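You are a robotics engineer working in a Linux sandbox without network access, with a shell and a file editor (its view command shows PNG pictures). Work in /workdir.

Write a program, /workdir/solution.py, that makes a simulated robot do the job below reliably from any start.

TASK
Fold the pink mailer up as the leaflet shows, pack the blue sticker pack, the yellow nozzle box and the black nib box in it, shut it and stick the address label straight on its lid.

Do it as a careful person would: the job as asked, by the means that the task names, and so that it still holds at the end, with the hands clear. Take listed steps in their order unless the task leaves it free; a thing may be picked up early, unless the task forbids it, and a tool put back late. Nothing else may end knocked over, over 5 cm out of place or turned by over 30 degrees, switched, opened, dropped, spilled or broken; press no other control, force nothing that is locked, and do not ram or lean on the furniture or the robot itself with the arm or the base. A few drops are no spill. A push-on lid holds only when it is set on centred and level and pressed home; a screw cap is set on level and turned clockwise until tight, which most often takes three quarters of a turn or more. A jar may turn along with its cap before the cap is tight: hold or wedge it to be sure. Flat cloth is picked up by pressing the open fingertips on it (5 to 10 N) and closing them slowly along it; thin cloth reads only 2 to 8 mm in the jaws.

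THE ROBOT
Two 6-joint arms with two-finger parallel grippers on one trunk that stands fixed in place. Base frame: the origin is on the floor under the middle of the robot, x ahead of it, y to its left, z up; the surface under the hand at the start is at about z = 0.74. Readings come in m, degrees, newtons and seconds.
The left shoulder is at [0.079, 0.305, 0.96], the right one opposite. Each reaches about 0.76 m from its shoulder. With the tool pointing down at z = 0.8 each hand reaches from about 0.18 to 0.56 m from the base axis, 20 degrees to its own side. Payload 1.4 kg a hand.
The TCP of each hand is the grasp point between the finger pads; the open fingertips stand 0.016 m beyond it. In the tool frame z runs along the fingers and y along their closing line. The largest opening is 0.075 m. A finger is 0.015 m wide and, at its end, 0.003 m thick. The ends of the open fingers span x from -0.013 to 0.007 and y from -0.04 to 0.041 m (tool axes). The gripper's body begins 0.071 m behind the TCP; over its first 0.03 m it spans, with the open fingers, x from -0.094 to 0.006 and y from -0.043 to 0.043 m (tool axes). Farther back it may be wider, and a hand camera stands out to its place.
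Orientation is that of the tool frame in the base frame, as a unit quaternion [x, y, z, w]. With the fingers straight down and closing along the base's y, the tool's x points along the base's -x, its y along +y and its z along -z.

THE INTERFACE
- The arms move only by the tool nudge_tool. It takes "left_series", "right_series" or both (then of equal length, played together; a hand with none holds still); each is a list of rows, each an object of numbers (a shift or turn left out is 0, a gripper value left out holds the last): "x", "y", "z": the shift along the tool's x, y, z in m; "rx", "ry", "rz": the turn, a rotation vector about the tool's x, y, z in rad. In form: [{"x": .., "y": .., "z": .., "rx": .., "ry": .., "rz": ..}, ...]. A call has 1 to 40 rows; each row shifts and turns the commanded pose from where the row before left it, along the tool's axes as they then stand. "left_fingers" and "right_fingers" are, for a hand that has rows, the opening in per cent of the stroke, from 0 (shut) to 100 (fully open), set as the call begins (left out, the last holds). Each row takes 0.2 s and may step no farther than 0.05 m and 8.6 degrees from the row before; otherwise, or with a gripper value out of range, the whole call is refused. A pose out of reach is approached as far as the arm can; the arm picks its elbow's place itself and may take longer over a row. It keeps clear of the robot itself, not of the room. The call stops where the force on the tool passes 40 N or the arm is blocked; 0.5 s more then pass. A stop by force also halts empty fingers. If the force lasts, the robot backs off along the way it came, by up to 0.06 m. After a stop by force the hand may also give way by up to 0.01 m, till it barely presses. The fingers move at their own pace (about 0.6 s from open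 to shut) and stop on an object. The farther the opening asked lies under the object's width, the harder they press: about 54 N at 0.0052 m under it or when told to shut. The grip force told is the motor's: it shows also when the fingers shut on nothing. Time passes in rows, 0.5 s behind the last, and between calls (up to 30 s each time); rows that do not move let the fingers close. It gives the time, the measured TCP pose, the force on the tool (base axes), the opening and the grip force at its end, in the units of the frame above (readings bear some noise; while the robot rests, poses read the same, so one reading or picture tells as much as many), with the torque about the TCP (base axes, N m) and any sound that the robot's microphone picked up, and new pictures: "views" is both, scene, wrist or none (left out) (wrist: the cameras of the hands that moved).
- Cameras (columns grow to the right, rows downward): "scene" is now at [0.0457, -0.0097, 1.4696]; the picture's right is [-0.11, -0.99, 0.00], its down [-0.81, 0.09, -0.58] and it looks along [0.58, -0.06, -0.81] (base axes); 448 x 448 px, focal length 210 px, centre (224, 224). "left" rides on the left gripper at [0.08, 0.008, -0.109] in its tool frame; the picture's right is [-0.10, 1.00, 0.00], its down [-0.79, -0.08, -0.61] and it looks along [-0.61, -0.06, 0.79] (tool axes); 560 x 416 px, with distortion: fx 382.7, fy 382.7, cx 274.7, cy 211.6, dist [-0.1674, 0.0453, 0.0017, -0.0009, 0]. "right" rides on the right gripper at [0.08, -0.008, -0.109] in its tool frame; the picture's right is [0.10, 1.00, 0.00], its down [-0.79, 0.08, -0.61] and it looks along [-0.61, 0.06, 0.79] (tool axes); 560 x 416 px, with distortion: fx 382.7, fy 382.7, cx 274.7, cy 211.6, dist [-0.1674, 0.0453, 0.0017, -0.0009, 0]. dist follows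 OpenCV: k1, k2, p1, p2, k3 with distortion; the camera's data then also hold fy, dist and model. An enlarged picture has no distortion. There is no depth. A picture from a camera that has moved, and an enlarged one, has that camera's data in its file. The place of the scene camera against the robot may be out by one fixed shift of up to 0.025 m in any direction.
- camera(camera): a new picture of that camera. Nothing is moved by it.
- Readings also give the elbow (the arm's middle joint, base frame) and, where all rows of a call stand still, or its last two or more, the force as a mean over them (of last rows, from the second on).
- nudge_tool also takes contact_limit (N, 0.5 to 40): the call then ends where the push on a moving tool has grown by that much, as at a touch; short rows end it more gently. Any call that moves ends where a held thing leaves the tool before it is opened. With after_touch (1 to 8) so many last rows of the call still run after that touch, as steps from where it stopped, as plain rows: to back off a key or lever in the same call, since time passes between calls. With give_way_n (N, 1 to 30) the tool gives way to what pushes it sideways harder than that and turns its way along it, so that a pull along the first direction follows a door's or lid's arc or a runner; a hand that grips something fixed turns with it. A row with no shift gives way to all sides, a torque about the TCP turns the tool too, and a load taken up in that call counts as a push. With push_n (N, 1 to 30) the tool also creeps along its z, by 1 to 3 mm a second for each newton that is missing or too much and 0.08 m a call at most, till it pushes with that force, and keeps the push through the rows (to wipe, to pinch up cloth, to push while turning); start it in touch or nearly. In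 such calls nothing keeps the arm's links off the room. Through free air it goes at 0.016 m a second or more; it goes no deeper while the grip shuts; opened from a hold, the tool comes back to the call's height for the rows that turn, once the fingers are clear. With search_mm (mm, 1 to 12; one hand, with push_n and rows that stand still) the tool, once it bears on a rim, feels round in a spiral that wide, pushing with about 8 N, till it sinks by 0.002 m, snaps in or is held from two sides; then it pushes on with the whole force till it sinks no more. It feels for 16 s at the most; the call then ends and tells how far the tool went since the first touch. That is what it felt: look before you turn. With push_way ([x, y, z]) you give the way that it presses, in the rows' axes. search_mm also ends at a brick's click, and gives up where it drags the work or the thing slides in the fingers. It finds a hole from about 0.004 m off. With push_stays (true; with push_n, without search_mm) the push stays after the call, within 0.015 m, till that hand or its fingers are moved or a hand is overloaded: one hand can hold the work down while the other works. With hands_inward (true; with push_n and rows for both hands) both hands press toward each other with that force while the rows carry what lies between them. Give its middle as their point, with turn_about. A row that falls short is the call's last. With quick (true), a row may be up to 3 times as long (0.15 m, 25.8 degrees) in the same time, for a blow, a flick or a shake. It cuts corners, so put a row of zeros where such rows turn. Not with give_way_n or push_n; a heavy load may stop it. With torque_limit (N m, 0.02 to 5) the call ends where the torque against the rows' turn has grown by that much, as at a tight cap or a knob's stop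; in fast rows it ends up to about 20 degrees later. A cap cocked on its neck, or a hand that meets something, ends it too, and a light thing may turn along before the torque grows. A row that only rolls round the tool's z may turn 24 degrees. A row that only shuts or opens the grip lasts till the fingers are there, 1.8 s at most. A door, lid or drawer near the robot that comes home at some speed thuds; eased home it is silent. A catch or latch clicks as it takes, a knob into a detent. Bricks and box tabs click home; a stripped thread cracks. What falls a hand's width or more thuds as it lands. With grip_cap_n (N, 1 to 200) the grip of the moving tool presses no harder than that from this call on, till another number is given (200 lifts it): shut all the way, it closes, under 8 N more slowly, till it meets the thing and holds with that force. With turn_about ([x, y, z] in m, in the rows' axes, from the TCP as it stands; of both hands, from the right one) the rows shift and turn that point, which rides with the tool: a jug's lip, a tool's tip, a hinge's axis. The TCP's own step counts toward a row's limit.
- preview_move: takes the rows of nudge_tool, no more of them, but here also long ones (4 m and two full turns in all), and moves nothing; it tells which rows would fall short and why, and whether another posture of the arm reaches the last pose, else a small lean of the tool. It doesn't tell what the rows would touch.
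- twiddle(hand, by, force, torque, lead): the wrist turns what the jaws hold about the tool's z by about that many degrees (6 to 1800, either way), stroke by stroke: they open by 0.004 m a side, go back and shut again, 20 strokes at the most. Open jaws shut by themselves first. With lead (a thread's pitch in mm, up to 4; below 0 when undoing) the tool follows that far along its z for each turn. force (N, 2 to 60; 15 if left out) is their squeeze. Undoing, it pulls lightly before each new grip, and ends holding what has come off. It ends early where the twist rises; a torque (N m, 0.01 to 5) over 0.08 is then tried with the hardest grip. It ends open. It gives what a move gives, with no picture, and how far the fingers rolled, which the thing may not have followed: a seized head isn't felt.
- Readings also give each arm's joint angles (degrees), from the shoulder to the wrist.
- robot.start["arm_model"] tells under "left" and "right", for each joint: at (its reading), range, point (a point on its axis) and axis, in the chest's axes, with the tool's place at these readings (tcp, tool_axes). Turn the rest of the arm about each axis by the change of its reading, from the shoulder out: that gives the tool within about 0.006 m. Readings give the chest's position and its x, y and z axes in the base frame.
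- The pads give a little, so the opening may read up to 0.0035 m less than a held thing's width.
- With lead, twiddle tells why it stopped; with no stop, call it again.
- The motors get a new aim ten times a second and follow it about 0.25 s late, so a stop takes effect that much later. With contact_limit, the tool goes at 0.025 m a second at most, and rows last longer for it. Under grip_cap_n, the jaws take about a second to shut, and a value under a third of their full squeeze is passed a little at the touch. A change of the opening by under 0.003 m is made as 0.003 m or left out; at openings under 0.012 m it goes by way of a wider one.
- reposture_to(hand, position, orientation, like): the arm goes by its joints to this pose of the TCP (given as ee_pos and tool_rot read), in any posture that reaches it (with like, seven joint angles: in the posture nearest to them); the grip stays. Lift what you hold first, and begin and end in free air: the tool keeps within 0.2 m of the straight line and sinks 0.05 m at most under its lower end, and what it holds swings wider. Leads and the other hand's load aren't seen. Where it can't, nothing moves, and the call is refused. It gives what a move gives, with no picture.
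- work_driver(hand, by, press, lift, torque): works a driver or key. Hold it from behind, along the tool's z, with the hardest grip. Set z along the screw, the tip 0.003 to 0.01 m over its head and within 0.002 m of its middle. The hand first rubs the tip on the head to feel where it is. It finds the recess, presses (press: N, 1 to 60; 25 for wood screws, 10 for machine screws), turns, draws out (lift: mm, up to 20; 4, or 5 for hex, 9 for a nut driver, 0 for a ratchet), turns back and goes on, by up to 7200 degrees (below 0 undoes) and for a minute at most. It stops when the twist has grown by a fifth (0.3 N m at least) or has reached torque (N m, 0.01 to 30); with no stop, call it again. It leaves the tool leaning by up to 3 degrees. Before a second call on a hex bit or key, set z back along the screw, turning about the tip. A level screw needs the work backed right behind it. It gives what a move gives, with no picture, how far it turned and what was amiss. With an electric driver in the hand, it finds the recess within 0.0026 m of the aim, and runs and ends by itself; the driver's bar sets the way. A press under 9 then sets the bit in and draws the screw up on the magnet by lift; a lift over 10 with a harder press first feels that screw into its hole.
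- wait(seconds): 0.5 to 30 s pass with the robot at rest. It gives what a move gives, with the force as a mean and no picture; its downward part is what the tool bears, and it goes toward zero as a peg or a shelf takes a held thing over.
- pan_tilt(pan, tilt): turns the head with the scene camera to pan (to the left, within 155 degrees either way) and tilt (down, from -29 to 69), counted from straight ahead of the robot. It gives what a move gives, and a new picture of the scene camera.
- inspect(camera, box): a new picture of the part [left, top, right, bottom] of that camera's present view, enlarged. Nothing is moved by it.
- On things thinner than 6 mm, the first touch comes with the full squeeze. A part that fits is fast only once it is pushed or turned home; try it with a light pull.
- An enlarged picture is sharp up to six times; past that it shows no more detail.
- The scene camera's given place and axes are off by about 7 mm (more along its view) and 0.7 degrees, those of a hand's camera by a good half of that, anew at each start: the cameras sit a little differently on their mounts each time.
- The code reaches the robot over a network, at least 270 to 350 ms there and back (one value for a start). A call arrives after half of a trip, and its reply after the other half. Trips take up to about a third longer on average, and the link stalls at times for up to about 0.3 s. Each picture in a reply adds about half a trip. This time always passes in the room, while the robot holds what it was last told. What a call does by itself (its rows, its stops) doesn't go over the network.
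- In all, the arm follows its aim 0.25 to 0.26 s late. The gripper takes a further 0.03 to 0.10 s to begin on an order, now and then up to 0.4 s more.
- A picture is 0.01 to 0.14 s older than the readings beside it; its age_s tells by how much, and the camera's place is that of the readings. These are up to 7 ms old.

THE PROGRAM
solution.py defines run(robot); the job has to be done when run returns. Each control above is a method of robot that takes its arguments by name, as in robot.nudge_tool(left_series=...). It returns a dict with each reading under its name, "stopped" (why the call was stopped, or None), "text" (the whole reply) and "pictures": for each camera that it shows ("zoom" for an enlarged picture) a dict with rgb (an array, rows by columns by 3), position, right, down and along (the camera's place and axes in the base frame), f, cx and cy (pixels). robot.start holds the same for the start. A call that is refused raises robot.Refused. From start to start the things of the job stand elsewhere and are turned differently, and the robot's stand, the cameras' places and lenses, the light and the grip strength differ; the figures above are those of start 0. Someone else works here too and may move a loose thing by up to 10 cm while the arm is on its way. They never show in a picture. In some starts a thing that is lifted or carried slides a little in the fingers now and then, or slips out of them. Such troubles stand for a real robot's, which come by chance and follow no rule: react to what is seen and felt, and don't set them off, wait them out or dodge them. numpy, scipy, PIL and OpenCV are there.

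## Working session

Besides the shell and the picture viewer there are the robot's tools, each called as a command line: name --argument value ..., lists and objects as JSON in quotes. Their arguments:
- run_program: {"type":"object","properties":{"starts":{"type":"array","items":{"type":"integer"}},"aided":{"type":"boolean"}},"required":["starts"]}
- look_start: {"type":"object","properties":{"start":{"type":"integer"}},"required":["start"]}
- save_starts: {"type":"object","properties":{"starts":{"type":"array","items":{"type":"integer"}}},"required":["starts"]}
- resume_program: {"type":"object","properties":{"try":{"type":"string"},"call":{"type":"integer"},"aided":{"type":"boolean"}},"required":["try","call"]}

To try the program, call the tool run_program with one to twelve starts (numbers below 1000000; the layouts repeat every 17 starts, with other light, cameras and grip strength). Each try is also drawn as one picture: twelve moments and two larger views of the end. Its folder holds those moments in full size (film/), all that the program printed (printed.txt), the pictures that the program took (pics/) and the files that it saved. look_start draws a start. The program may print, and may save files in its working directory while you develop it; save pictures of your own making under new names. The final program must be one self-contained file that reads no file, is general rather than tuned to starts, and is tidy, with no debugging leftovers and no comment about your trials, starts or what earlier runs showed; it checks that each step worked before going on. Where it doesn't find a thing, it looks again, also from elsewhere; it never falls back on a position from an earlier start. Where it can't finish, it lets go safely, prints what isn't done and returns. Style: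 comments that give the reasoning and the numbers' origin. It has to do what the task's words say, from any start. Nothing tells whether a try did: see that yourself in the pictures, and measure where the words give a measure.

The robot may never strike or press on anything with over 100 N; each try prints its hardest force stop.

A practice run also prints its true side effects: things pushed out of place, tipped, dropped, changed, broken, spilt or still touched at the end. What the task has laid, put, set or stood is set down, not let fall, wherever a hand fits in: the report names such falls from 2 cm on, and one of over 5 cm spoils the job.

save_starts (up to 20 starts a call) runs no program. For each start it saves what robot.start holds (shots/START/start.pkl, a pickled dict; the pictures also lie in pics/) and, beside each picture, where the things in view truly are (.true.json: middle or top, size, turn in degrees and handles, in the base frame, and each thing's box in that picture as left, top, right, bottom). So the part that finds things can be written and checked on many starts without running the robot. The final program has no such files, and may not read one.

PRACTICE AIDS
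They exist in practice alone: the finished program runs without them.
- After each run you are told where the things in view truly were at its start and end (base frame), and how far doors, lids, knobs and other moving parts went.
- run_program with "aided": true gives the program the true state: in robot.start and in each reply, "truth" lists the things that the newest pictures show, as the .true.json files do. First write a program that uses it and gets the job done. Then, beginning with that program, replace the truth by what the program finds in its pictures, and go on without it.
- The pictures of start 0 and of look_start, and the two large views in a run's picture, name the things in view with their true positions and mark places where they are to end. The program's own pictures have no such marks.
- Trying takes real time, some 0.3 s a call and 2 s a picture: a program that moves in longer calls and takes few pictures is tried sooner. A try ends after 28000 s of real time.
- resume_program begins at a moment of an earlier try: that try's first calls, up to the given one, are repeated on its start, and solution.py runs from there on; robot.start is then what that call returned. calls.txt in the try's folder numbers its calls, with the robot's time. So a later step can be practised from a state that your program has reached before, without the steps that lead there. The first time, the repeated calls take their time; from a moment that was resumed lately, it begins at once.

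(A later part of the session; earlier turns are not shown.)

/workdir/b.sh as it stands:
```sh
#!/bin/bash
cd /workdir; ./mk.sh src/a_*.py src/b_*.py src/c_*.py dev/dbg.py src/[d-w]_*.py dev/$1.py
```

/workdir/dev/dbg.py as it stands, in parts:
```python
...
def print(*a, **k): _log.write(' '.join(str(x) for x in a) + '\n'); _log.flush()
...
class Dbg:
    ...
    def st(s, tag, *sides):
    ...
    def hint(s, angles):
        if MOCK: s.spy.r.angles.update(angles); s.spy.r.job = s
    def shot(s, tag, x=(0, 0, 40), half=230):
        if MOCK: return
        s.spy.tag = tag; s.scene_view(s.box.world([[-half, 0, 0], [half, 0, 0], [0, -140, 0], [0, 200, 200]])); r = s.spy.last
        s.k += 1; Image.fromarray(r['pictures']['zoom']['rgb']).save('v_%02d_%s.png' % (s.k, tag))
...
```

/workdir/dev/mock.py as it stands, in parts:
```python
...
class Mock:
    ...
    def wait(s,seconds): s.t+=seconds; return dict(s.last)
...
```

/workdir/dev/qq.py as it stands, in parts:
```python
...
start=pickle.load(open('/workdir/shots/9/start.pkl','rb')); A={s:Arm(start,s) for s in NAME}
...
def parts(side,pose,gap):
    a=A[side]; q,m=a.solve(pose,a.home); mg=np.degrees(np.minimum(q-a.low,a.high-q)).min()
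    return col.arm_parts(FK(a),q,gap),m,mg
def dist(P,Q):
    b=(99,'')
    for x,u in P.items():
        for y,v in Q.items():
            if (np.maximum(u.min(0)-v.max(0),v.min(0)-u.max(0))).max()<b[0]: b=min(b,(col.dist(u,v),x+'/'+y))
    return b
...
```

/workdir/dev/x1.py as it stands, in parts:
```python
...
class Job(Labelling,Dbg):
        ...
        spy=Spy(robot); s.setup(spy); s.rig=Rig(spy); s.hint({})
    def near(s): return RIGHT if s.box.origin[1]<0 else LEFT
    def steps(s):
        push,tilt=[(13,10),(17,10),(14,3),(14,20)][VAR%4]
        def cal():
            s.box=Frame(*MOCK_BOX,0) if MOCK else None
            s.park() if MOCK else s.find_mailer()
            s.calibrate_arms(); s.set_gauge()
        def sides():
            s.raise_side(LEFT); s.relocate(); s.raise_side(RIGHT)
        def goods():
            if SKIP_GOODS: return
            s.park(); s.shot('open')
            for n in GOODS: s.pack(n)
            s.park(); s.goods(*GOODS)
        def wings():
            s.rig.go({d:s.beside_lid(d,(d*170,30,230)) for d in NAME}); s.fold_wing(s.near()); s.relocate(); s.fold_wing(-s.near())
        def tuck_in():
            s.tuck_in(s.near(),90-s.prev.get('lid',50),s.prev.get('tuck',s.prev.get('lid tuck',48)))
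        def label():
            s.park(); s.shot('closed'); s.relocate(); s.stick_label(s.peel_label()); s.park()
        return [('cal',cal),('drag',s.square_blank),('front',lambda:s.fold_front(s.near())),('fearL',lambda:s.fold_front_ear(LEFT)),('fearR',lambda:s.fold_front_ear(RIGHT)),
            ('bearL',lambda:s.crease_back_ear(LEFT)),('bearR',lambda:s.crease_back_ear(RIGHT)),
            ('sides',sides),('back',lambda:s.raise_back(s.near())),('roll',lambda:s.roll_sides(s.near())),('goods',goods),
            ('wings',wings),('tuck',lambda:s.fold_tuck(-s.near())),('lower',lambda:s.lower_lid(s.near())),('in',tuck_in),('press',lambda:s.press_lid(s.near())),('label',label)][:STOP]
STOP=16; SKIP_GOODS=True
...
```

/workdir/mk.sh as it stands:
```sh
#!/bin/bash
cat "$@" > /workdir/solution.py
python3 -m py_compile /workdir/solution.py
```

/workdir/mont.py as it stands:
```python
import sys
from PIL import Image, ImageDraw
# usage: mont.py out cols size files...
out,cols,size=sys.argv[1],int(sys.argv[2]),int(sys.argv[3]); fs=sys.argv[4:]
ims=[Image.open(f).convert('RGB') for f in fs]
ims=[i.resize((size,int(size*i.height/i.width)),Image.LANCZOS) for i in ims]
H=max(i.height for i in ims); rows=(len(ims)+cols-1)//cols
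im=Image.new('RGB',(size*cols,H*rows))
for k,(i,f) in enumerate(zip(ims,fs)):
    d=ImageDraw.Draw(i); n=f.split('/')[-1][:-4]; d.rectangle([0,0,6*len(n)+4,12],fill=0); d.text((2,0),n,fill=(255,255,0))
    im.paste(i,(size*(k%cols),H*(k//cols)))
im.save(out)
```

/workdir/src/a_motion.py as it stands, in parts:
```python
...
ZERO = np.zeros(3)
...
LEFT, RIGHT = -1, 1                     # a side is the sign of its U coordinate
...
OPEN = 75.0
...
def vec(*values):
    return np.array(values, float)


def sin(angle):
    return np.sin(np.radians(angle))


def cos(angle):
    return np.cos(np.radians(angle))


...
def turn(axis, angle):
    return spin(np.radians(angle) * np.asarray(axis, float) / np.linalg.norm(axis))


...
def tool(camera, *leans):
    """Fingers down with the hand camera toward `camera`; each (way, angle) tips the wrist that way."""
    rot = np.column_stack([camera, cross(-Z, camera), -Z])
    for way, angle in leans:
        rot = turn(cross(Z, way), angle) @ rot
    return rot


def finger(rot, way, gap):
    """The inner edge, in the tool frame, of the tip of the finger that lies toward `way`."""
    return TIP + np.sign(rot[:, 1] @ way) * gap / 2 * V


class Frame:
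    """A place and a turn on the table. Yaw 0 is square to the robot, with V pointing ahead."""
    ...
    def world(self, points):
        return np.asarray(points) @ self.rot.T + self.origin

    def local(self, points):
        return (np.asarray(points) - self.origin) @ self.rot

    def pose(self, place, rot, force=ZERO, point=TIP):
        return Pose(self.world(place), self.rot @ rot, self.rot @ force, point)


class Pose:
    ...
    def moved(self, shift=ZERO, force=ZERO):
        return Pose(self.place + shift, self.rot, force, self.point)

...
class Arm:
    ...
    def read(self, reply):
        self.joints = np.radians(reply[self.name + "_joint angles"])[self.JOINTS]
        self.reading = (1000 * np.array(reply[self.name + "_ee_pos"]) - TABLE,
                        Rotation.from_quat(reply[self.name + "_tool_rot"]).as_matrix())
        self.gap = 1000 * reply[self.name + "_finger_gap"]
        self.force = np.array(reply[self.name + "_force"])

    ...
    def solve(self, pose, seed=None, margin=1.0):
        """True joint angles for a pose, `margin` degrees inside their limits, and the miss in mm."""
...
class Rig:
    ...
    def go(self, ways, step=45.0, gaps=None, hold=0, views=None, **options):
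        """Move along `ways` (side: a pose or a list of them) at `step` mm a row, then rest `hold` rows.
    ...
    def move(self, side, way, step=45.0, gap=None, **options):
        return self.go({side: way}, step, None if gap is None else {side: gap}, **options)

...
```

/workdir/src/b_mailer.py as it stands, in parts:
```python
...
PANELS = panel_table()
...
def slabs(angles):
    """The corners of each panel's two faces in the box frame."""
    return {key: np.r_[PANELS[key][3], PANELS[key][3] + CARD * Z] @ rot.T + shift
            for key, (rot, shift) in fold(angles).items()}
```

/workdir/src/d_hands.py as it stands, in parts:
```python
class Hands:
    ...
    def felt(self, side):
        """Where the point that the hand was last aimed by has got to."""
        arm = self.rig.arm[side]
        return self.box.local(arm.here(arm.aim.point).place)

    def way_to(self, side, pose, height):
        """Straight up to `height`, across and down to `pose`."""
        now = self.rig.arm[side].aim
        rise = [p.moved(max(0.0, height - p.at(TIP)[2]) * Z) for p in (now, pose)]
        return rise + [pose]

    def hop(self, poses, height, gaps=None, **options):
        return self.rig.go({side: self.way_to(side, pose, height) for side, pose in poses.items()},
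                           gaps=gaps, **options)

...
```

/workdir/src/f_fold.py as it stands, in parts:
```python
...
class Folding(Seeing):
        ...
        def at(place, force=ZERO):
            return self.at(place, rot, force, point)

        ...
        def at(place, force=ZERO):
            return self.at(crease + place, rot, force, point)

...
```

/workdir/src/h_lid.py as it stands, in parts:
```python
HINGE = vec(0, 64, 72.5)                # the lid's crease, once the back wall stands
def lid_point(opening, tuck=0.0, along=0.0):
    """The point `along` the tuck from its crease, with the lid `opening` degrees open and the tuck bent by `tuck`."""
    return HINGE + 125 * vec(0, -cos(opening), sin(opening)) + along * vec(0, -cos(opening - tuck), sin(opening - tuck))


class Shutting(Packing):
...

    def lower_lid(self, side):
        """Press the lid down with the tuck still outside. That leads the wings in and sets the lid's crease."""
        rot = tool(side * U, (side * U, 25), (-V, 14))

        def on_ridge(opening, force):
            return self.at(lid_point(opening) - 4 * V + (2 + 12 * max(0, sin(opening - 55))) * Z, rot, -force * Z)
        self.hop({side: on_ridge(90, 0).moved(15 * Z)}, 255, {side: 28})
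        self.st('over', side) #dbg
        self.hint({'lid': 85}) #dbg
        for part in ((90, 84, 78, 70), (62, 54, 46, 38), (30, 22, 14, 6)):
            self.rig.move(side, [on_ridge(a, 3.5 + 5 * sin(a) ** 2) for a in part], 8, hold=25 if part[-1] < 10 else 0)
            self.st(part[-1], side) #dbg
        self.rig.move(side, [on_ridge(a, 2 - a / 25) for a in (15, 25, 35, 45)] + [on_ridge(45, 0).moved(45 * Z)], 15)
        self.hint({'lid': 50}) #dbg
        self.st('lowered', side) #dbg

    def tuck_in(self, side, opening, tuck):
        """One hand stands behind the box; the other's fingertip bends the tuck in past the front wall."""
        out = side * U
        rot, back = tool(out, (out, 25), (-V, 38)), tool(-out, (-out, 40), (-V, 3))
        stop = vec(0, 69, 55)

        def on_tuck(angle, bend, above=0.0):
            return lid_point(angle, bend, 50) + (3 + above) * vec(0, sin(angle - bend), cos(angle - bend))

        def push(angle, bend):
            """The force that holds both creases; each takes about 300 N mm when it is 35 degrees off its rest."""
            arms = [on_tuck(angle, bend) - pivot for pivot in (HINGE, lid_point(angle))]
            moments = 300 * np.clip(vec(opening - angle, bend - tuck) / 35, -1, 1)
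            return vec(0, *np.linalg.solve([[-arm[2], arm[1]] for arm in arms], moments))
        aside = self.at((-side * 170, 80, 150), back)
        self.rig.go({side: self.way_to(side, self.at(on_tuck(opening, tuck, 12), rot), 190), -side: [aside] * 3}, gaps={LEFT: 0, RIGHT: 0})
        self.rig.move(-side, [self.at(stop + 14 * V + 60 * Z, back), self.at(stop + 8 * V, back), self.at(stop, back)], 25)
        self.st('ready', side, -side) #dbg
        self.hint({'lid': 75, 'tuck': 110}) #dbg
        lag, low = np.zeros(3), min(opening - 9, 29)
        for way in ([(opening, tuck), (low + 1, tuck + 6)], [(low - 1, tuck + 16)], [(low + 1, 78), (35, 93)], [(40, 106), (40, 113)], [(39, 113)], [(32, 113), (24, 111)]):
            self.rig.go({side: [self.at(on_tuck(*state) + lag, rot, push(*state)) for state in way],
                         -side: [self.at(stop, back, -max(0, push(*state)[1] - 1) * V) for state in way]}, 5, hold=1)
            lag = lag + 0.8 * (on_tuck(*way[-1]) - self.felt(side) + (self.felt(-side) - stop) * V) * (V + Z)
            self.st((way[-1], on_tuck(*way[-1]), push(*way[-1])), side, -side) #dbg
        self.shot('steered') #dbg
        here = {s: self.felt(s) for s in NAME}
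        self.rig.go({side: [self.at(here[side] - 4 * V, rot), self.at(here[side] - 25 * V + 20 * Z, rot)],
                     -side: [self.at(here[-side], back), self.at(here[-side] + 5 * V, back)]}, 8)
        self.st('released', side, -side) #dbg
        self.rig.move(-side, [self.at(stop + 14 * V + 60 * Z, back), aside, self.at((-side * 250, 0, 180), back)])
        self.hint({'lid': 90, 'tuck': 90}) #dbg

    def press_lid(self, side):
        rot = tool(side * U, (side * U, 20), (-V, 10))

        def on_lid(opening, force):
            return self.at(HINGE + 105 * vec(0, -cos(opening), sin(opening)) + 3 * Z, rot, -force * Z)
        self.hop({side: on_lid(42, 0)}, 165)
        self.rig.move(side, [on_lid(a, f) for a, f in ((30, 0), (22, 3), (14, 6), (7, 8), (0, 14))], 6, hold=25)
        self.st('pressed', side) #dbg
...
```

resume_program --try "047_start9" --call 167 --aided true

```text
start 9: the program ran to its end; ended at 501 s after 53 calls; force stops 0; side effects: none; picture: runs/050_start9/film.png
truly, at the start (base frame, m): pink mailer middle [0.432, -0.023, 0.741], turned -64.0 degrees; blue sticker pack middle [0.521, -0.464, 0.756], turned -101.0 degrees; pink mailer inside top [0.435, -0.022, 0.743], turned -64.0 degrees; yellow nozzle box middle [0.605, -0.48, 0.756], turned -101.0 degrees; black nib box middle [0.438, -0.447, 0.756], turned -101.0 degrees; address label middle [0.372, 0.33, 0.815], turned -106.0 degrees; label feeder middle [0.409, 0.319, 0.777], turned -106.0 degrees; pink mailer left inner wall middle [0.339, 0.172, 0.741], turned to 0.0 degrees (shut 90.0, open 0.0); pink mailer left wall top middle [0.355, 0.137, 0.741], turned to 0.0 degrees (shut 90.0, open 0.0); order goods board middle [0.521,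 -0.464, 0.744], turned -101.0 degrees; pink mailer left outer wall middle [0.372, 0.102, 0.741], turned to 0.0 degrees (shut 90.0, open 0.0); pink mailer left back ear middle [0.465, 0.135, 0.741], turned to 0.0 degrees (shut 90.0, open 0.0); pink mailer left front ear middle [0.288, 0.05, 0.741], turned to -0.0 degrees (shut 90.0, open 0.0); pink mailer left lid wing middle [0.559, 0.169, 0.741], turned to 0.0 degrees (shut 90.0, open 0.0)
truly, at the end (base frame, m): pink mailer middle [0.448, -0.019, 0.741], turned -84.0 degrees; address label middle [0.372, 0.33, 0.815], turned -106.0 degrees; pink mailer lid middle [0.458, -0.018, 0.847], turned to 55.7 degrees (shut 90.0, open 0.0); pink mailer tuck flap middle [0.375, -0.027, 0.875], turned to 43.6 degrees (shut 90.0, open 0.0); pink mailer left lid wing middle [0.434, 0.071, 0.825], turned to 93.1 degrees (shut 90.0, open 0.0); pink mailer right wall top middle [0.459, -0.118, 0.813], turned to 82.4 degrees (shut 90.0, open 0.0); pink mailer front wall middle [0.385, -0.026, 0.777], turned to 91.0 degrees (shut 90.0, open 0.0); pink mailer left wall top middle [0.437, 0.081, 0.813], turned to 83.7 degrees (shut 90.0, open 0.0); pink mailer back wall middle [0.511, -0.012, 0.777], turned to 91.1 degrees (shut 90.0, open 0.0); pink mailer left inner wall middle [0.438, 0.077, 0.778], turned to 95.7 degrees (shut 90.0, open 0.0); pink mailer right outer wall middle [0.459, -0.122, 0.777], turned to 89.7 degrees (shut 90.0, open 0.0); pink mailer left outer wall middle [0.437, 0.084, 0.777], turned to 89.7 degrees (shut 90.0, open 0.0); label feeder middle [0.409, 0.319, 0.777], turned -106.0 degrees; mailer leaflet middle [0.837, -0.136, 0.873], turned -103.0 degrees
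truly, parts that move: pink mailer left inner wall turns from 90 (shut) to 0 (open) degrees: 0 at the start, 0 to 95.7 on the way, 95.7 at the end; pink mailer left wall top turns from 90 (shut) to 0 (open) degrees: 0 at the start, 0 to 84.4 on the way, 83.7 at the end; pink mailer left outer wall turns from 90 (shut) to 0 (open) degrees: 0 at the start, 0 to 89.7 on the way, 89.7 at the end; pink mailer left back ear turns from 90 (shut) to 0 (open) degrees: 0 at the start, 0 to 0 on the way, 0 at the end; pink mailer left front ear turns from 90 (shut) to 0 (open) degrees: -0 at the start, -0 to -0 on the way, -0 at the end; pink mailer left lid wing turns from 90 (shut) to 0 (open) degrees: 0 at the start, 0 to 172 on the way, 93.1 at the end; pink mailer right wall top turns from 90 (shut) to 0 (open) degrees: 83.4 at the start, 82.4 to 83.4 on the way, 82.4 at the end; pink mailer right lid wing turns from 90 (shut) to 0 (open) degrees: 0.1 at the start, 0.1 to 172 on the way, 94.4 at the end
```

```bash
cd /workdir; cat runs/050_start9/log.txt | tail -32; ls runs/050_start9
```

```text
[174]swept r(62,57,150.2)F(2,-6,1)g47 l(-61,61,187.7)F(-1,2,7)g2 Rw=172
[175]clamped r(59,61,147.3)F(1,-8,0)g7 l(-61,64,190.2)F(-1,2,0)g3 
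[178]wing r(62,61,211.2)F(-0,-1,-1)g50 Rw=95 |-1,2 y-1 t0
[180]lidheld l(-126,81,150.4)F(-1,2,0)g46 r(61,63,185.7)F(-0,-3,-1)g2 
[181]swept l(-118,36,150.4)F(-3,6,0)g46 r(62,61,184.4)F(2,3,7)g2 Lw=36 |2,-5 y2 t0
[182]swept l(-83,28,150.9)F(-3,-5,-0)g46 r(61,61,184.6)F(1,-1,4)g2 Lw=107 |1,-2 y0 t0
[183]swept l(-59,59,152.5)F(-1,-3,-1)g46 r(62,60,184.0)F(-1,-2,4)g2 Lw=172
[184]clamped l(-58,61,150.6)F(0,-6,-0)g7 r(63,63,186.7)F(-0,3,1)g3  |3,1 y0 t0
[187]wing l(-63,61,214.6)F(0,-0,-2)g50 Lw=93 |2,1 y-1 t0
== wings: call 188 t=414
[191]50 l(-46,40,214.1)F(-4,-1,8)g2 lid=8 tuck=46 |-1,-1 y-1 t4
[192]100 l(-46,33,198.1)F(-0,-2,8)g2 lid=6 tuck=82 |-0,-1 y-1 t3
[195]tuck l(-111,11,242.9)F(1,6,0)g30 lid=1 tuck=46
== tuck: call 196 t=438
[197]over r(1,59,221.2)F(-4,5,4)g30 tuck=51
[198]70 r(3,12,188.2)F(-2,2,4)g30 bW=91 lid=30 tuck=46 |0,-4 y0 t0
[199]38 r(5,-43,144.2)F(-2,2,1)g30 lid=60 |0,-4 y0 t3
[200]6 r(4,-66,85.8)F(0,-1,6)g30 lid=87 tuck=40 |0,-5 y0 t10
[201]lowered r(1,-30,206.5)F(-2,1,-2)g30 lid=54 |-1,2 y0 t0
== lower: call 202 t=459
[204]ready r(1,-90,158.9)F(0,-1,1)g0 l(-0,70,56.3)F(1,5,-0)g0 
[205]((28.200000000000003,46.0),([0.,-94.7,119.1]),([0.,1.1,-0.8])) r(1,-94,117.4)F(1,-0,2)g0 l(-0,70,56.7)F(1,4,-0)g0 lid=64 tuck=46
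[206]((26.200000000000003,56.0),([0.,-93.,105.4]),([0.,3.6,-1.3])) r(3,-90,107.2)F(-1,-1,3)g0 l(-0,67,57.0)F(1,-1,2)g0 lid=68 tuck=51 |0,-2 y1 t0
[207]((35,93),([0.,-67.4,103.4]),([0.,6.2,-1.5])) r(6,-73,98.2)F(3,-7,1)g0 l(-0,67,57.0)F(-3,1,1)g0 lid=72 tuck=69 |2,0 y3 t0
[208]((40,113),([0.,-49.2,105.9]),([0.,5.9,-1.4])) r(10,-56,102.4)F(4,-9,2)g0 l(-2,72,57.0)F(-3,3,2)g0 lid=68 tuck=90 |3,7 y6 t0
[209]((39,113),([0.,-49.8,103.9]),([0.,5.9,-1.4])) r(9,-50,103.3)F(4,-10,4)g0 l(-3,75,56.9)F(-3,3,2)g0 tuck=95 |3,10 y7 t0
[210]((24,111),([0.,-55.8,73.6]),([0.,5.9,-0.9])) r(5,-51,75.0)F(2,-10,5)g0 l(-3,83,57.3)F(-2,3,0)g0 fW=91 |3,18 y7 t0
[212]released r(5,-76,93.3)F(-1,2,-2)g0 l(-5,90,58.6)F(-3,-10,0)g0 lid=66 tuck=62 |3,22 y7 t0
== in: call 214 t=485
[217]pressed r(5,-47,76.4)F(3,-5,24)g0 lid=88 tuck=31 |4,-6 y0 t0
[218]shut r(2,-15,145.1)F(3,-6,-1)g0 lid=56 tuck=44 |3,-5 y0 t0
== press: call 219 t=500
calls.pkl
calls.txt
film
film.png
keep.pkl
log.txt
pics
printed.txt
solution.py
v_09_goods.png
v_10_wings.png
v_11_tuck.png
v_12_lower.png
v_13_steered.png
v_14_in.png
v_15_press.png
v_16_end.png
```

```bash
cd /workdir; python3 mont.py /tmp/m.png 2 700 runs/050_start9/v_12_lower.png runs/050_start9/v_13_steered.png runs/050_start9/v_14_in.png runs/050_start9/v_15_press.png
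```

```text
(no output)
```

View /tmp/m.png

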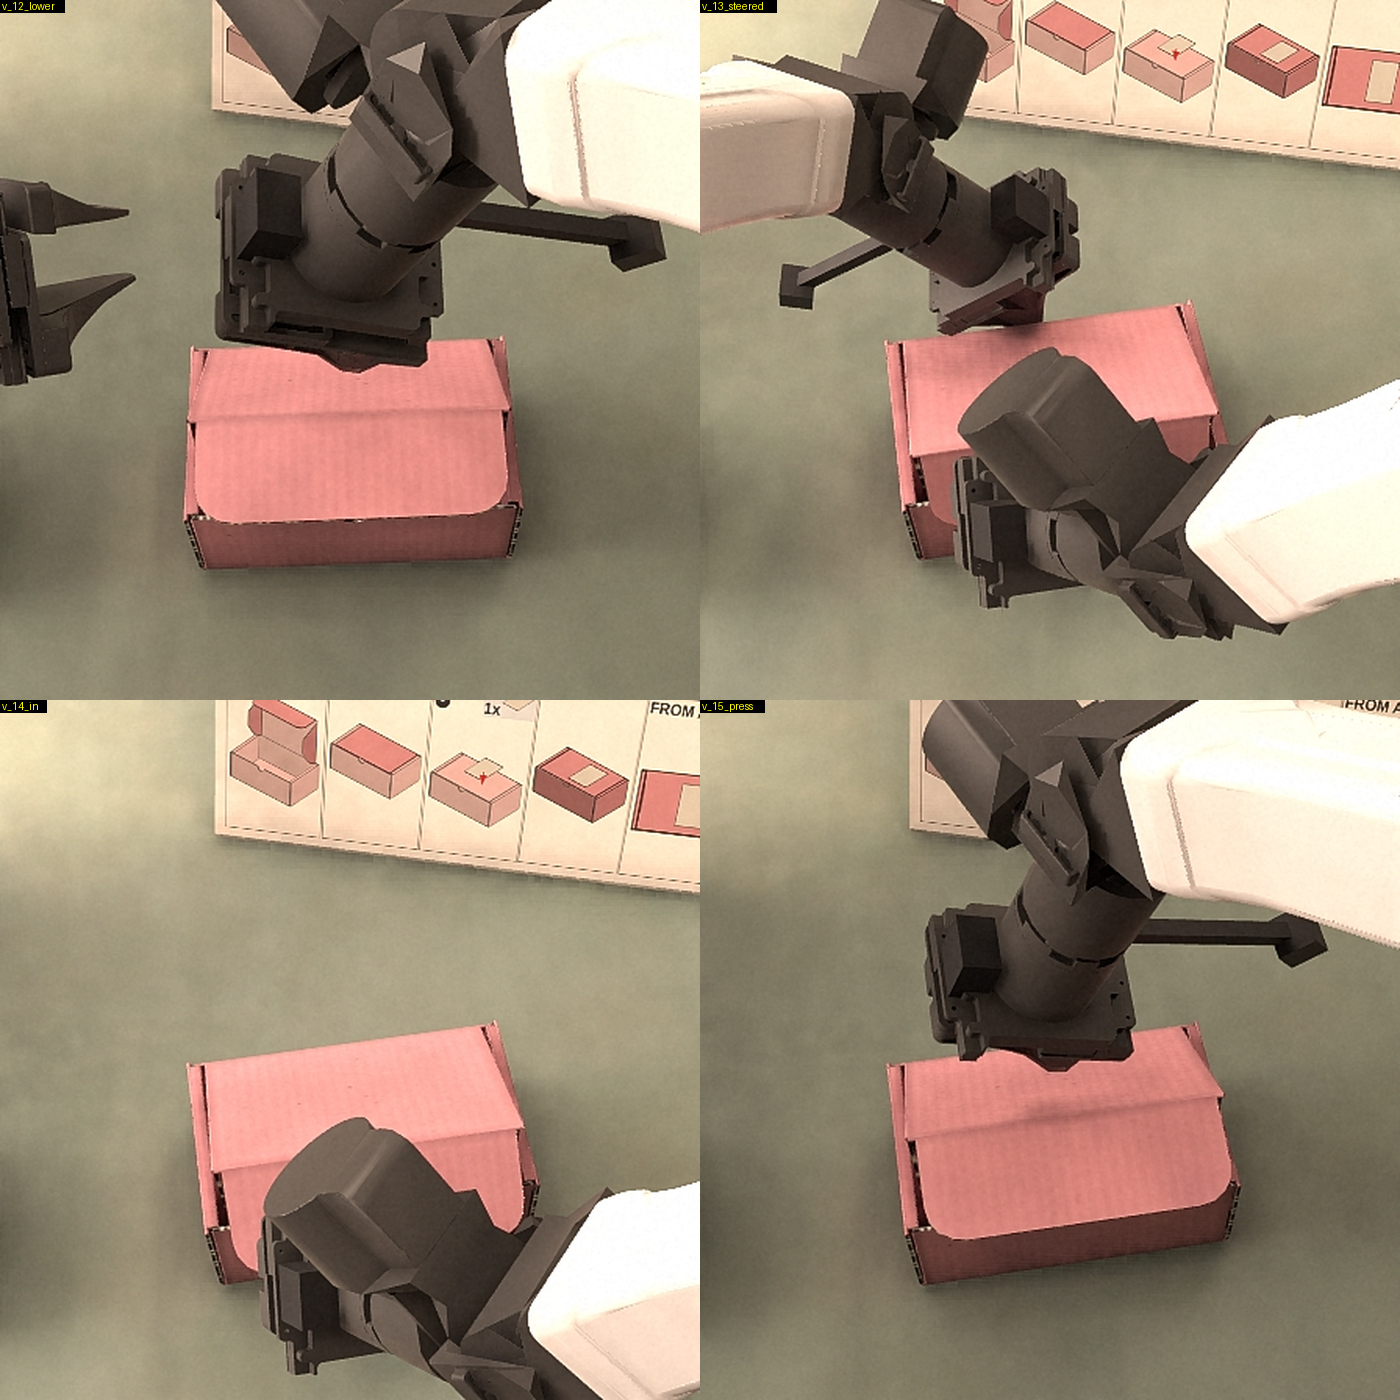

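```bash
cd /workdir; cat dev/qq.py; cat dev/q6.py; cat dev/col.py
```

```text
import sys,os,pickle,itertools,numpy as np
sys.path.insert(0,'/workdir/dev'); sys.path.insert(0,'/workdir'); os.environ['MOCK']='9'
from solution import *
import col
start=pickle.load(open('/workdir/shots/9/start.pkl','rb')); A={s:Arm(start,s) for s in NAME}
class FK:
    def __init__(s,a): s.a=a
    def fk(s,q,full): p,R,P,A=s.a.chain(q); return (p+s.a.shift)/1000,R,(P+s.a.shift)/1000,A
def parts(side,pose,gap):
    a=A[side]; q,m=a.solve(pose,a.home); mg=np.degrees(np.minimum(q-a.low,a.high-q)).min()
    return col.arm_parts(FK(a),q,gap),m,mg
def dist(P,Q):
    b=(99,'')
    for x,u in P.items():
        for y,v in Q.items():
            if (np.maximum(u.min(0)-v.max(0),v.min(0)-u.max(0))).max()<b[0]: b=min(b,(col.dist(u,v),x+'/'+y))
    return b
TRUNK={'a':col.cyl((0,0,-700),(0,0,700),45),'b':col.box((-50,140),(-420,420),(140,162))}
def chk(side,pose,gap=3,tr=True):
    a=A[side]; q,m=a.solve(pose,a.home,3)
    if m>1: return '  -'
    if not tr: return '  +'
    P=col.arm_parts(FK(a),q,gap); P.pop('upper'); return '%3.0f'%min(99,dist(P,TRUNK)[0])
BOX=[(366,-68),(366,-150),(374,58),(430,0),(470,0)]
exec(open("dev/qq.py").read()); from things import place
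def mg(side,pose):
    a=A[side]; q,m=a.solve(pose,a.home,0); d=np.degrees(np.minimum(q-a.low,a.high-q))
    return '  -  ' if m>1 else '%3.0f:%d'%(d.min(),d.argmin()+1)
for n in list(range(17))+[(410,-18)]:
    if type(n)==int: c,y=place(n,'address label'); f=Frame(c[0],c[1],y+90)
    else: c,y=n,-90; f=Frame(*n,0)
    print('%10s'%str(n),f'({c[0]:.0f},{c[1]:4.0f}) y{y+90:3.0f}',*[' '.join(mg(LEFT,f.pose(vec(0,-33,75),tool(-U,(-U,o),(-V,l)))) for o in (-20,-10,0,10,20))+' |' for l in (35,25)],chk(LEFT,f.pose(vec(0,-50,70),tool(-U,(-V,35))),40))
# offline collision model: convex point sets per link
import numpy as np
from scipy.spatial import ConvexHull
def cyl(a,b,r,n=10):
    a=np.array(a,float);b=np.array(b,float);d=b-a;d/=np.linalg.norm(d)
    e=np.cross(d,[0.3,0.5,0.81]);e/=np.linalg.norm(e);f=np.cross(d,e);t=np.arange(n)*2*np.pi/n
    c=r*(np.cos(t)[:,None]*e+np.sin(t)[:,None]*f); return np.r_[a+c,b+c]
def box(x,y,z): return np.array([(a,b,c) for a in x for b in y for c in z],float)
def hand_parts(gap):
    P={}
    for s,n in((1,'f+'),(-1,'f-')):
        g=gap/2
        P[n+'a']=np.array([(x,s*y,z) for x,t,z in[(6,2,16),(-5,2,16),(6,6,-12),(-32,4,-12)] for y in(g,g+t)],float)
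        P[n+'b']=np.array([(x,s*y,z) for x,t,z in[(6,6,-12),(-32,4,-12),(6,21,-50),(-70,12,-42),(-94,10,-52),(6,26,-72),(-94,26,-72)] for y in(g,g+t)],float)
    P['plate']=box((-94,6),(-44,44),(-71,-92))
    P['motor']=cyl((-44.5,0,-92),(-44.5,0,-135),30)
    P['cam']=box((72,106),(-22,22),(-138,-103)); P['stalk']=cyl((-20,0,-124),(85,0,-120),5,6)
    return P
def arm_parts(arm,q,gap):
    p,R,P,A=arm.fk(q,True); out={k:p*1000+v@R.T for k,v in hand_parts(gap).items()}
    P=P*1000; z=R[:,2]; c5=p*1000+R@np.array([-44.5,0,-166]); a5=(P[4]-c5); a5/=np.linalg.norm(a5)
    out['m6']=cyl(c5+32*z,c5-30*z,31)
    out['m5']=cyl(c5+30*a5,c5+92*a5,31)
    out['l4']=np.r_[cyl(c5+35*a5,c5+75*a5,28),cyl(P[3]-32*A[3],P[3]+32*A[3],32)]
    out['fore']=cyl(P[3],P[2]+(P[3]-P[2])*0.15,38)
    out['upper']=cyl(P[1],P[2],42)
    return out
def dist(A,B,it=40):
    """distance between convex hulls (Frank-Wolfe/Gilbert), 0 if they meet"""
    x=A.mean(0)-B.mean(0); lo=-1e9
    for _ in range(it):
        n=np.linalg.norm(x)
        if n<0.3: return 0.
        s=A[np.argmin(A@x)]-B[np.argmax(B@x)]; lo=max(lo,s@x/n)
        if n-lo<0.5 or lo>60: break
        d=s-x; x=x+d*min(1,-(x@d)/(d@d))
    return max(lo,0.)
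```

```bash
cd /workdir; cat > dev/q7.py <<'E'
exec(open("dev/qq.py").read())
def mg(side,pose):
    a=A[side]; q,m=a.solve(pose,a.home,0); d=np.degrees(np.minimum(q-a.low,a.high-q))
    return '  -  ' if m>1 else '%3.0f:%d'%(d.min(),d.argmin()+1)
for bx in (380,410,450):
  f=Frame(bx,0,0); print('box',bx)
  for side in (LEFT,RIGHT):
    for cam in (1,-1):
      for lean in (40,58,75,90,105,120):
        rot=tool(cam*side*U,(side*U,lean))
        print(side,cam,'%3d'%lean,*[mg(side,f.pose(side*55*U+lid_point(90,a,27.5),turn(U,a)@rot)) for a in (0,30,50,70,90,100,110,120,130,145)])
E
python3 dev/q7.py | awk 'NR<=50'; python3 -c "
import pickle;s=pickle.load(open('/workdir/shots/9/start.pkl','rb'));print(s['arm_model']['left']['range'])"
```

```text
box 380
-1 1  40  28:4  55:6  38:3  21:3   -     -     -     -     -     -  
-1 1  58  34:5  44:5  33:3  20:3   -     -     -     -     -     -  
-1 1  75  17:5  23:5  26:5  22:4   -     -     -     -     -     -  
-1 1  90   7:5   8:5   9:5   8:4   -     -     -     -     -     -  
-1 1 105   -     -     -     -     -     -     -     -     -     -  
-1 1 120   -     -     -     -     -     -     -     -     1:4  10:6
-1 -1  40  10:6  11:6  15:6  21:6   -     -     -     -     -     -  
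-1 -1  58  10:6  12:6  16:6  22:6   -     -     -     -     -     -  
-1 -1  75   -     6:6  13:6  20:6   8:4   -     -     -     -     -  
-1 -1  90   -     -     -     7:5   7:5   7:5   7:5   7:5   7:5   7:5
-1 -1 105   -     -     -     -     -     -     -     6:5   8:5  10:5
-1 -1 120   -     -     -     -     -     -     -     -     -    11:4
1 1  40  28:4  55:6  38:3  21:3   -     -     -     -     -     -  
1 1  58  34:5  43:5  33:3  20:3   -     -     -     -     -     -  
1 1  75  17:5  23:5  26:5  22:4   -     -     -     -     -     -  
1 1  90   7:5   8:5   9:5   8:4   -     -     -     -     -     -  
1 1 105   -     -     -     -     -     -     3:6   -     -     -  
1 1 120   -     -     -     -     -     -     -     -     1:4  10:6
1 -1  40  10:6  11:6  15:6  21:6   -     -     -     -     -     -  
1 -1  58  10:6  12:6  16:6  22:6   -     -     -     -     -     -  
1 -1  75   -     6:6  13:6  20:6   8:4   -     -     -     -     -  
1 -1  90   -     -     -     7:5   7:5   7:5   7:5   7:5   7:5   7:5
1 -1 105   -     -     -     -     -     -     -     6:5   8:5  10:5
1 -1 120   -     -     -     -     -     -     -     -     -    11:4
box 410
-1 1  40  22:4  53:6  43:3  27:3   -     -     -     -     -     -  
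-1 1  58  33:5  42:5  40:3  27:3   -     -     -     -     -     -  
-1 1  75  17:5  22:5  25:5  25:4   0:4   -     -     -     -     -  
-1 1  90   7:5   7:5   8:5   8:5   -     -     -     -     -     -  
-1 1 105   -     -     -     -     -     -     -     0:6   -     -  
-1 1 120   -     -     -     -     -     -     -     -     -    12:6
-1 -1  40  11:6  13:6  16:6  21:6   -     -     -     -     -     -  
-1 -1  58  11:6  14:6  17:6  22:6   4:4   -     -     -     -     -  
-1 -1  75   0:6   7:6  14:6  21:6  12:4   4:4   -     -     -     -  
-1 -1  90   -     -     -     6:5   6:5   6:5   6:5   6:5   6:5   6:5
-1 -1 105   -     -     -     -     -     -     -     -     8:5  10:5
-1 -1 120   -     -     -     -     -     -     -     -     -     0:4
1 1  40  22:4  53:6  43:3  27:3   -     -     -     -     -     -  
1 1  58  33:5  42:5  40:3  27:3   -     -     -     -     -     -  
1 1  75  17:5  22:5  25:5  26:4   0:4   -     -     -     -     -  
1 1  90   7:5   7:5   8:5   8:5   -     -     -     -     -     -  
1 1 105   -     -     -     -     -     -     -     0:6   -     -  
1 1 120   -     -     -     -     -     -     -     -     -    12:6
1 -1  40  11:6  13:6  16:6  21:6   -     -     -     -     -     -  
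1 -1  58  11:6  14:6  17:6  22:6   4:4   -     -     -     -     -  
1 -1  75   0:6   7:6  14:6  21:6  13:4   4:4   -     -     -     -  
1 -1  90   -     -     -     6:5   6:5   6:5   6:5   6:5   6:5   6:5
1 -1 105   -     -     -     -     -     -     -     -     8:5  10:5
1 -1 120   -     -     -     -     -     -     -     -     -     0:4
[[-148.0, 173.0], [-88.0, 118.0], [0.0, 0.0], [2.0, 175.0], [-88.0, 88.0], [2.0, 178.0], [-118.0, 118.0]]
```

```bash
cd /workdir; cp src/h_lid.py dev/h_lid_050.py; python3 - <<'E'
s=open('src/h_lid.py').read()
i=s.index("    def lower_lid(self, side):")
s=s[:i]+'''    def tuck_in(self, side, opening, tuck):
        """One fingertip on the tuck swings the lid down and bends the tuck in past the front wall,
        while the other hand stands behind the box. The second finger then pushes the lid home."""
        out = side * U
        back, stop = tool(-out, (-out, 40), (-V, 3)), vec(0, 69, 55)

        def on_tuck(angle, bend, force=0.0, above=0.0, lean=22):
            rot, normal = tool(out, (out, 20), (-V, lean)), vec(0, sin(angle - bend), cos(angle - bend))
            place = lid_point(angle, bend, 50) + (3 + above) * normal + lag
            return self.at(place, rot, -force * normal, finger(rot, -V, OPEN))
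        lag, aside = ZERO, self.at((-side * 190, 90, 150), back)
        self.rig.go({side: self.way_to(side, on_tuck(opening, tuck, 0, 14, 10), 285), -side: [aside] * 3}, gaps={side: OPEN, -side: 0}, hold=1)
        lag = 0.8 * (lid_point(opening, tuck, 50) + 17 * vec(0, sin(opening - tuck), cos(opening - tuck)) - self.felt(side))
        self.st('over', side) #dbg
        self.hint({'lid': 85}) #dbg
        for way in ([(opening, tuck, 0, 0, 10), (80, 50, 0.5, 0, 12), (68, 54, 1, 0, 15)], [(55, 58, 1.5), (44, 61, 2), (36, 64, 2)]):
            self.rig.move(side, [on_tuck(*state) for state in way], 10, hold=1)
            self.st(way[-1][:2], side) #dbg
        self.hint({'lid': 54, 'tuck': 64}) #dbg
        self.rig.move(-side, [self.at(stop + 14 * V + 60 * Z, back), self.at(stop + 8 * V, back), self.at(stop, back)], 25, hold=1)
        self.st('ready', side, -side) #dbg
        self.hint({'lid': 75, 'tuck': 110}) #dbg
        for way in ([(33, 78, 4.5)], [(32, 90, 6), (33, 100, 6.5)], [(35, 113, 7.3)], [(35, 113, 7.3)], [(27, 112, 7)]):
            self.rig.go({side: [on_tuck(*state) for state in way],
                         -side: [self.at(stop, back, -max(0, force * sin(bend - angle) - 1) * V) for angle, bend, force in way]}, 6, hold=1)
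            miss = self.box.local(self.rig.arm[side].aim.place) - lag - self.felt(side) + (self.felt(-side) - stop) * (U + V)
            self.st((way[-1], miss), side, -side) #dbg
            lag = lag + miss * vec(0.7, 1.1, 0.8)
        self.shot('steered') #dbg
        self.hint({'lid': 90, 'tuck': 90}) #dbg
        slid = (self.felt(-side) - stop) * (U + V)
        self.box = Frame(*self.box.world(slid)[:2], self.box.yaw)

        def on_lid(angle, lean, force):
            rot = tool(out, (out, 20), (-V, lean))
            return self.at(HINGE + vec(0, -56, 56 * sin(angle) / cos(angle) + 3), rot, -force * Z, finger(rot, V, OPEN))
        self.rig.go({side: on_lid(24, 12, 5), -side: self.at(stop, back)}, 6, hold=1)
        self.st('taken over', side, -side) #dbg
        self.rig.move(side, [on_lid(12, 6, 10), on_lid(0, 4, 16)], 5, hold=5)
        self.st('home', side, -side) #dbg
        self.rig.move(-side, [self.at(stop + 8 * V, back), self.at(stop + 14 * V + 60 * Z, back), aside, self.at((-side * 250, 0, 180), back)])
        self.rig.move(side, [on_lid(0, 4, 0), on_lid(10, 4, 0), on_lid(60, 4, 0)], 15)
        self.st('released', side) #dbg

    def press_lid(self, side):
        rot = tool(side * U, (side * U, 20), (-V, 10))

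        def on_lid(opening, force):
            return self.at(HINGE + 105 * vec(0, -cos(opening), sin(opening)) + 3 * Z, rot, -force * Z)
        self.hop({side: on_lid(42, 0)}, 165, {side: 0})
        self.rig.move(side, [on_lid(a, f) for a, f in ((30, 0), (22, 3), (14, 6), (7, 8), (0, 14))], 6, hold=25)
        self.st('pressed', side) #dbg
        self.rig.move(side, [on_lid(0, 0), on_lid(42, 0)], 15)
        self.st('shut', side) #dbg
        self.rig.robot.wait(seconds=10) #dbg
        self.st('later', side) #dbg
'''
open('src/h_lid.py','w').write(s)
s=open('dev/x1.py').read()
s=s.replace("('lower',lambda:s.lower_lid(s.near())),","").replace("90-s.prev.get('lid',50)","90-s.prev.get('lid',0)").replace("STOP=16","STOP=15")
open('dev/x1.py','w').write(s)
E
./b.sh x1; python3 dev/mock.py 9 366,-68 | sed -n '/^tuck/,$p'
```

```text
tuck
  50 plates=0(r:f-b/tuck)
  tuck plates=0(r:f-b/tuck)
in
  over joint=1(l3) -miss=-67(l)
  ready plates=0(r:f+b/back) card=0(r:plate/lid)
  ((33, 78, 4.5), array([ 8.4, 11.7,  1.2])) plates=0(r:f+b/back)
  ((33, 100, 6.5), array([ 2.5, -1.2,  0.2])) arms=16(f+b/plate) plates=0(r:f+b/back)
  ((35, 113, 7.3), array([0.8, 0.1, 0. ])) arms=5(f+b/plate) plates=0(r:f+b/back)
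  ((27, 112, 7), array([0.1, 0. , 0. ])) arms=6(f+b/plate) plates=0(r:f+b/back)
  taken over arms=3(f+b/plate) plates=0(r:f+b/back)
  home arms=0(f+b/plate)
  released arms=0(f+b/plate) plates=0(r:f+b/back)
press
  pressed arms=0(f+b/f-b)
  shut arms=0(f-a/f+b)
time 468
```

```bash
cd /workdir; cat > dev/q8.py <<'E'
exec(open("dev/qq.py").read())
f=Frame(410,0,0); side=RIGHT; out=side*U
def card(angle,bend): 
    a={k:90 for k in PANELS if PANELS[k][0]}; a.update(lid=90-angle,tuck=bend); return {n:f.world(v) for n,v in slabs(a).items()}
def near(angle,bend,o,lean,gap=75):
    rot,normal=tool(out,(out,o),(-V,lean)),vec(0,sin(angle-bend),cos(angle-bend))
    return f.pose(lid_point(angle,bend,50)+3*normal,rot,ZERO,finger(rot,-V,gap))
def onlid(angle,o,lean):
    rot=tool(out,(out,o),(-V,lean)); return f.pose(HINGE+vec(0,-56,56*sin(angle)/cos(angle)+3),rot,ZERO,finger(rot,V,75))
big=lambda P:{k:v for k,v in P.items() if k not in('f+a','f-a')}
for o2,b in ((40,0),(55,0),(55,12),(55,22),(65,10),(65,22),(45,15)):
    rot=tool(-out,(-out,o2),(V,b)); P,m,mg=parts(-side,f.pose(vec(0,68,55),rot),0)
    print('back',o2,b,round(m),round(mg),'card',dist(big(P),card(36,64)),dist(big(P),card(45,64)))
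    for o in (25,35,42):
        r=[]
        for p,c in ((near(35,113,o,22),card(35,113)),(onlid(24,o,12),card(24,110)),(onlid(0,o,4),card(0,90))):
            Q,m,mg=parts(side,p,75); r.append('m%.0f j%.0f arms %.0f card %.0f%s'%(m,mg,dist(P,Q)[0],*dist(big(Q),c)))
        print('    ',o,*r,sep=' | ')
for o in (20,35,42):
  for lean in (0,10,20):
    print(o,lean,[ (round(m),round(mg)) for z in (0,14,35) for Q,m,mg in [parts(side,near(90,46,o,lean).moved(z*Z),75)]],dist(big(parts(side,near(90,46,o,lean),75)[0]),card(90,46)))
E
python3 dev/q8.py | sed 's/np.float64//g'
```

```text
back 40 0 0 53 card (0.0, 'f+b/back') (0.0, 'f+b/back')
     25 m0 j62 arms 11 card 12f+b/tuck m0 j66 arms 8 card 15f+b/tuck m0 j60 arms 0 card 18f+b/front
     35 m0 j54 arms 11 card 10f+b/tuck m0 j60 arms 9 card 14f-b/lid m0 j63 arms 0 card 15f+b/frontTraceback (most recent call last):
  File "/workdir/dev/q8.py", line 17, in <module>
    Q,m,mg=parts(side,p,75); r.append('m%.0f j%.0f arms %.0f card %.0f%s'%(m,mg,dist(P,Q)[0],*dist(big(Q),c)))
                                                                                              ~~~~^^^^^^^^^^
  File "<string>", line 16, in dist
TypeError: can only concatenate str (not "tuple") to str
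```

```bash
cd /workdir; sed -i "s|x+'/'+y))|x+'/'+str(y)))|" dev/qq.py; python3 dev/q8.py | sed 's/np.float64//g'
```

```text
back 40 0 0 53 card (0.0, 'f+b/back') (0.0, 'f+b/back')
     25 m0 j62 arms 11 card 12f+b/tuck m0 j66 arms 8 card 15f+b/tuck m0 j60 arms 0 card 18f+b/front
     35 m0 j54 arms 11 card 10f+b/tuck m0 j60 arms 9 card 14f-b/lid m0 j63 arms 0 card 15f+b/front
     42 m0 j50 arms 12 card 9f+b/tuck m0 j54 arms 10 card 12f-b/lid m0 j56 arms 0 card 12f+b/front
back 55 0 0 39 card (0.0, 'f+b/back') (0.0, 'f+b/back')
     25 m0 j62 arms 17 card 12f+b/tuck m0 j66 arms 13 card 15f+b/tuck m0 j60 arms 0 card 18f+b/front
     35 m0 j54 arms 20 card 10f+b/tuck m0 j60 arms 17 card 14f-b/lid m0 j63 arms 1 card 15f+b/front
     42 m0 j50 arms 23 card 9f+b/tuck m0 j54 arms 21 card 12f-b/lid m0 j56 arms 7 card 12f+b/front
back 55 12 0 34 card (0.0, 'f+b/back') (0.0, 'f+b/back')
     25 m0 j62 arms 42 card 12f+b/tuck m0 j66 arms 40 card 15f+b/tuck m0 j60 arms 23 card 18f+b/front
     35 m0 j54 arms 46 card 10f+b/tuck m0 j60 arms 43 card 14f-b/lid m0 j63 arms 26 card 15f+b/front
     42 m0 j50 arms 48 card 9f+b/tuck m0 j54 arms 47 card 12f-b/lid m0 j56 arms 30 card 12f+b/front
back 55 22 0 31 card (0.0, 'f-b/back') (0.0, 'f-b/back')
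     25 m0 j62 arms 58 card 12f+b/tuck m0 j66 arms 58 card 15f+b/tuck m0 j60 arms 43 card 18f+b/front
     35 m0 j54 arms 60 card 10f+b/tuck m0 j60 arms 60 card 14f-b/lid m0 j63 arms 48 card 15f+b/front
     42 m0 j50 arms 60 card 9f+b/tuck m0 j54 arms 61 card 12f-b/lid m0 j56 arms 52 card 12f+b/front
back 65 10 0 26 card (0.0, 'f+b/back') (0.0, 'f+b/back')
     25 m0 j62 arms 43 card 12f+b/tuck m0 j66 arms 39 card 15f+b/tuck m0 j60 arms 21 card 18f+b/front
     35 m0 j54 arms 49 card 10f+b/tuck m0 j60 arms 45 card 14f-b/lid m0 j63 arms 28 card 15f+b/front
     42 m0 j50 arms 53 card 9f+b/tuck m0 j54 arms 51 card 12f-b/lid m0 j56 arms 37 card 12f+b/front
back 65 22 0 22 card (0.0, 'f-b/back') (0.0, 'f-b/back')
     25 m0 j62 arms 60 card 12f+b/tuck m0 j66 arms 60 card 15f+b/tuck m0 j60 arms 45 card 18f+b/front
     35 m0 j54 arms 62 card 10f+b/tuck m0 j60 arms 60 card 14f-b/lid m0 j63 arms 52 card 15f+b/front
     42 m0 j50 arms 60 card 9f+b/tuck m0 j54 arms 61 card 12f-b/lid m0 j56 arms 58 card 12f+b/front
back 45 15 0 38 card (0.0, 'f-b/back') (0.0, 'f-b/back')
     25 m0 j62 arms 42 card 12f+b/tuck m0 j66 arms 43 card 15f+b/tuck m0 j60 arms 27 card 18f+b/front
     35 m0 j54 arms 44 card 10f+b/tuck m0 j60 arms 45 card 14f-b/lid m0 j63 arms 30 card 15f+b/front
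     42 m0 j50 arms 46 card 9f+b/tuck m0 j54 arms 47 card 12f-b/lid m0 j56 arms 32 card 12f+b/front
20 0 [(31, 1), (39, 1), (46, 9)] ((25.461196767920242), 'f+b/tuck')
20 10 [(0, 8), (15, 1), (12, 1)] ((11.615076992727548), 'f+b/tuck')
20 20 [(0, 28), (0, 25), (0, 18)] ((9.343916117106886), 'f+b/tuck')
35 0 [(0, 12), (0, 5), (8, 1)] ((10.119235211697445), 'f+b/tuck')
35 10 [(0, 30), (0, 26), (0, 20)] ((7.306718026814246), 'f+b/tuck')
35 20 [(0, 45), (0, 41), (0, 36)] ((4.760638475641901), 'f+b/tuck')
42 0 [(0, 23), (0, 19), (0, 11)] ((7.8546154291056896), 'f+b/tuck')
42 10 [(0, 38), (0, 35), (0, 29)] ((4.896895888500337), 'f+b/tuck')
42 20 [(0, 52), (0, 48), (0, 43)] ((2.116753845575823), 'f+b/tuck')
```

```bash
cd /workdir; python3 - <<'E'
s=open('src/h_lid.py').read()
s=s.replace("tool(-out, (-out, 40), (-V, 3)), vec(0, 69, 55)","tool(-out, (-out, 48), (V, 26)), vec(0, 68, 55)")
s=s.replace("tool(out, (out, 20), (-V, lean))","tool(out, (out, 32), (-V, lean))")
s=s.replace("self.at((-side * 190, 90, 150), back)","self.at((-side * 190, 80, 120), back)").replace("self.at((-side * 250, 0, 180), back)","self.at((-side * 250, 0, 180), tool(-V, (-out, 25)))")
s=s.replace("on_tuck(opening, tuck, 0, 14, 10), 285)","on_tuck(opening, tuck, 0, 14, 10), 270)")
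s=s.replace("stop + 14 * V + 60 * Z","stop + 14 * V + 20 * Z - 60 * out")
open('src/h_lid.py','w').write(s)
E
./b.sh x1; python3 dev/mock.py 9 366,-68 | sed -n '/^tuck/,$p'
```

```text
tuck
  50 plates=0(r:f-b/tuck)
  tuck plates=0(r:f-b/tuck)
in
  over joint=1(r4) -miss=-110(r)
  ready joint=1(r4) -miss=-97(r) plates=0(r:f+b/back)
  ((33, 78, 4.5), array([ 0., -0., -0.])) plates=0(r:f+b/back)
  released joint=1(r4) -miss=-97(r) plates=0(r:f+b/back)
press
  pressed arms=0(f+b/f+b)
  shut arms=0(f-a/f+b)
time 471
```

```bash
cd /workdir; python3 - <<'E'
s=open('src/h_lid.py').read()
s=s.replace("self.at((-side * 190, 80, 120), back)","self.at((-side * 165, 70, 130), tool(-out, (-out, 45)))")
s=s.replace("stop + 14 * V + 20 * Z - 60 * out","stop + 18 * V + 35 * Z - 40 * out")
open('src/h_lid.py','w').write(s)
s=open('dev/x1.py').read()
s=s.replace("def near(s): return RIGHT if s.box.origin[1]<0 else LEFT","def near(s): return RIGHT if s.box.origin[1]<(0 if not hasattr(s,'touched') or abs(s.box.origin[0]-410)>25 else 40) else LEFT")
open('dev/x1.py','w').write(s)
E
./b.sh x1; python3 dev/mock.py 9 366,-68 | sed -n '/^wings/,$p'
```

```text
wings
  lid held plates=0(r:f+b/('wing', 1))
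  swept plates=0(r:f-b/('wing', 1))
  swept card=9(r:plate/tuck) plates=0(r:f-b/lid)
  wing card=9(r:plate/tuck) plates=0(r:f-b/tuck)
  lid held plates=0(r:f-b/tuck)
  swept plates=0(l:f-b/('wing', -1))
  swept plates=0(l:f+b/('wing', -1))
  swept card=9(l:plate/tuck) plates=0(l:f+b/lid)
  wing card=9(l:plate/tuck) plates=0(l:f+b/tuck)
tuck
  50 plates=0(l:f+b/tuck)
  tuck plates=0(l:f+b/tuck)
in
  over joint=1(r4) -miss=-5(r)
  ready joint=1(l4) -miss=-4(l) plates=0(l:f-b/back)
  ((33, 78, 4.5), array([-0., -0., -0.])) plates=0(l:f+b/back)
  released joint=1(l4) -miss=-4(l) plates=0(l:f-b/back)
press
time 468
```

```bash
cd /workdir; sed -i 's/(-out, 48), (V, 26))/(-out, 48), (V, 22))/; s/35 \* Z - 40 \* out/25 * Z - 25 * out/g; s/on_tuck(opening, tuck, 0, 14, 10), 270)/on_tuck(opening, tuck, 0, 14, 14), 262)/; s/(opening, tuck, 0, 0, 10), (80, 50, 0.5, 0, 12)/(opening, tuck, 0, 0, 14), (80, 50, 0.5, 0, 14)/' src/h_lid.py; ./b.sh x1; python3 dev/mock.py 9 366,-68 | sed -n '/^in/,$p'
```

```text
in
  over joint=2(r4)
  ready plates=0(l:f-b/back)
  ((33, 78, 4.5), array([-0., -0., -0.])) plates=0(l:f+b/back)
  released plates=0(l:f-b/back)
press
time 467
```

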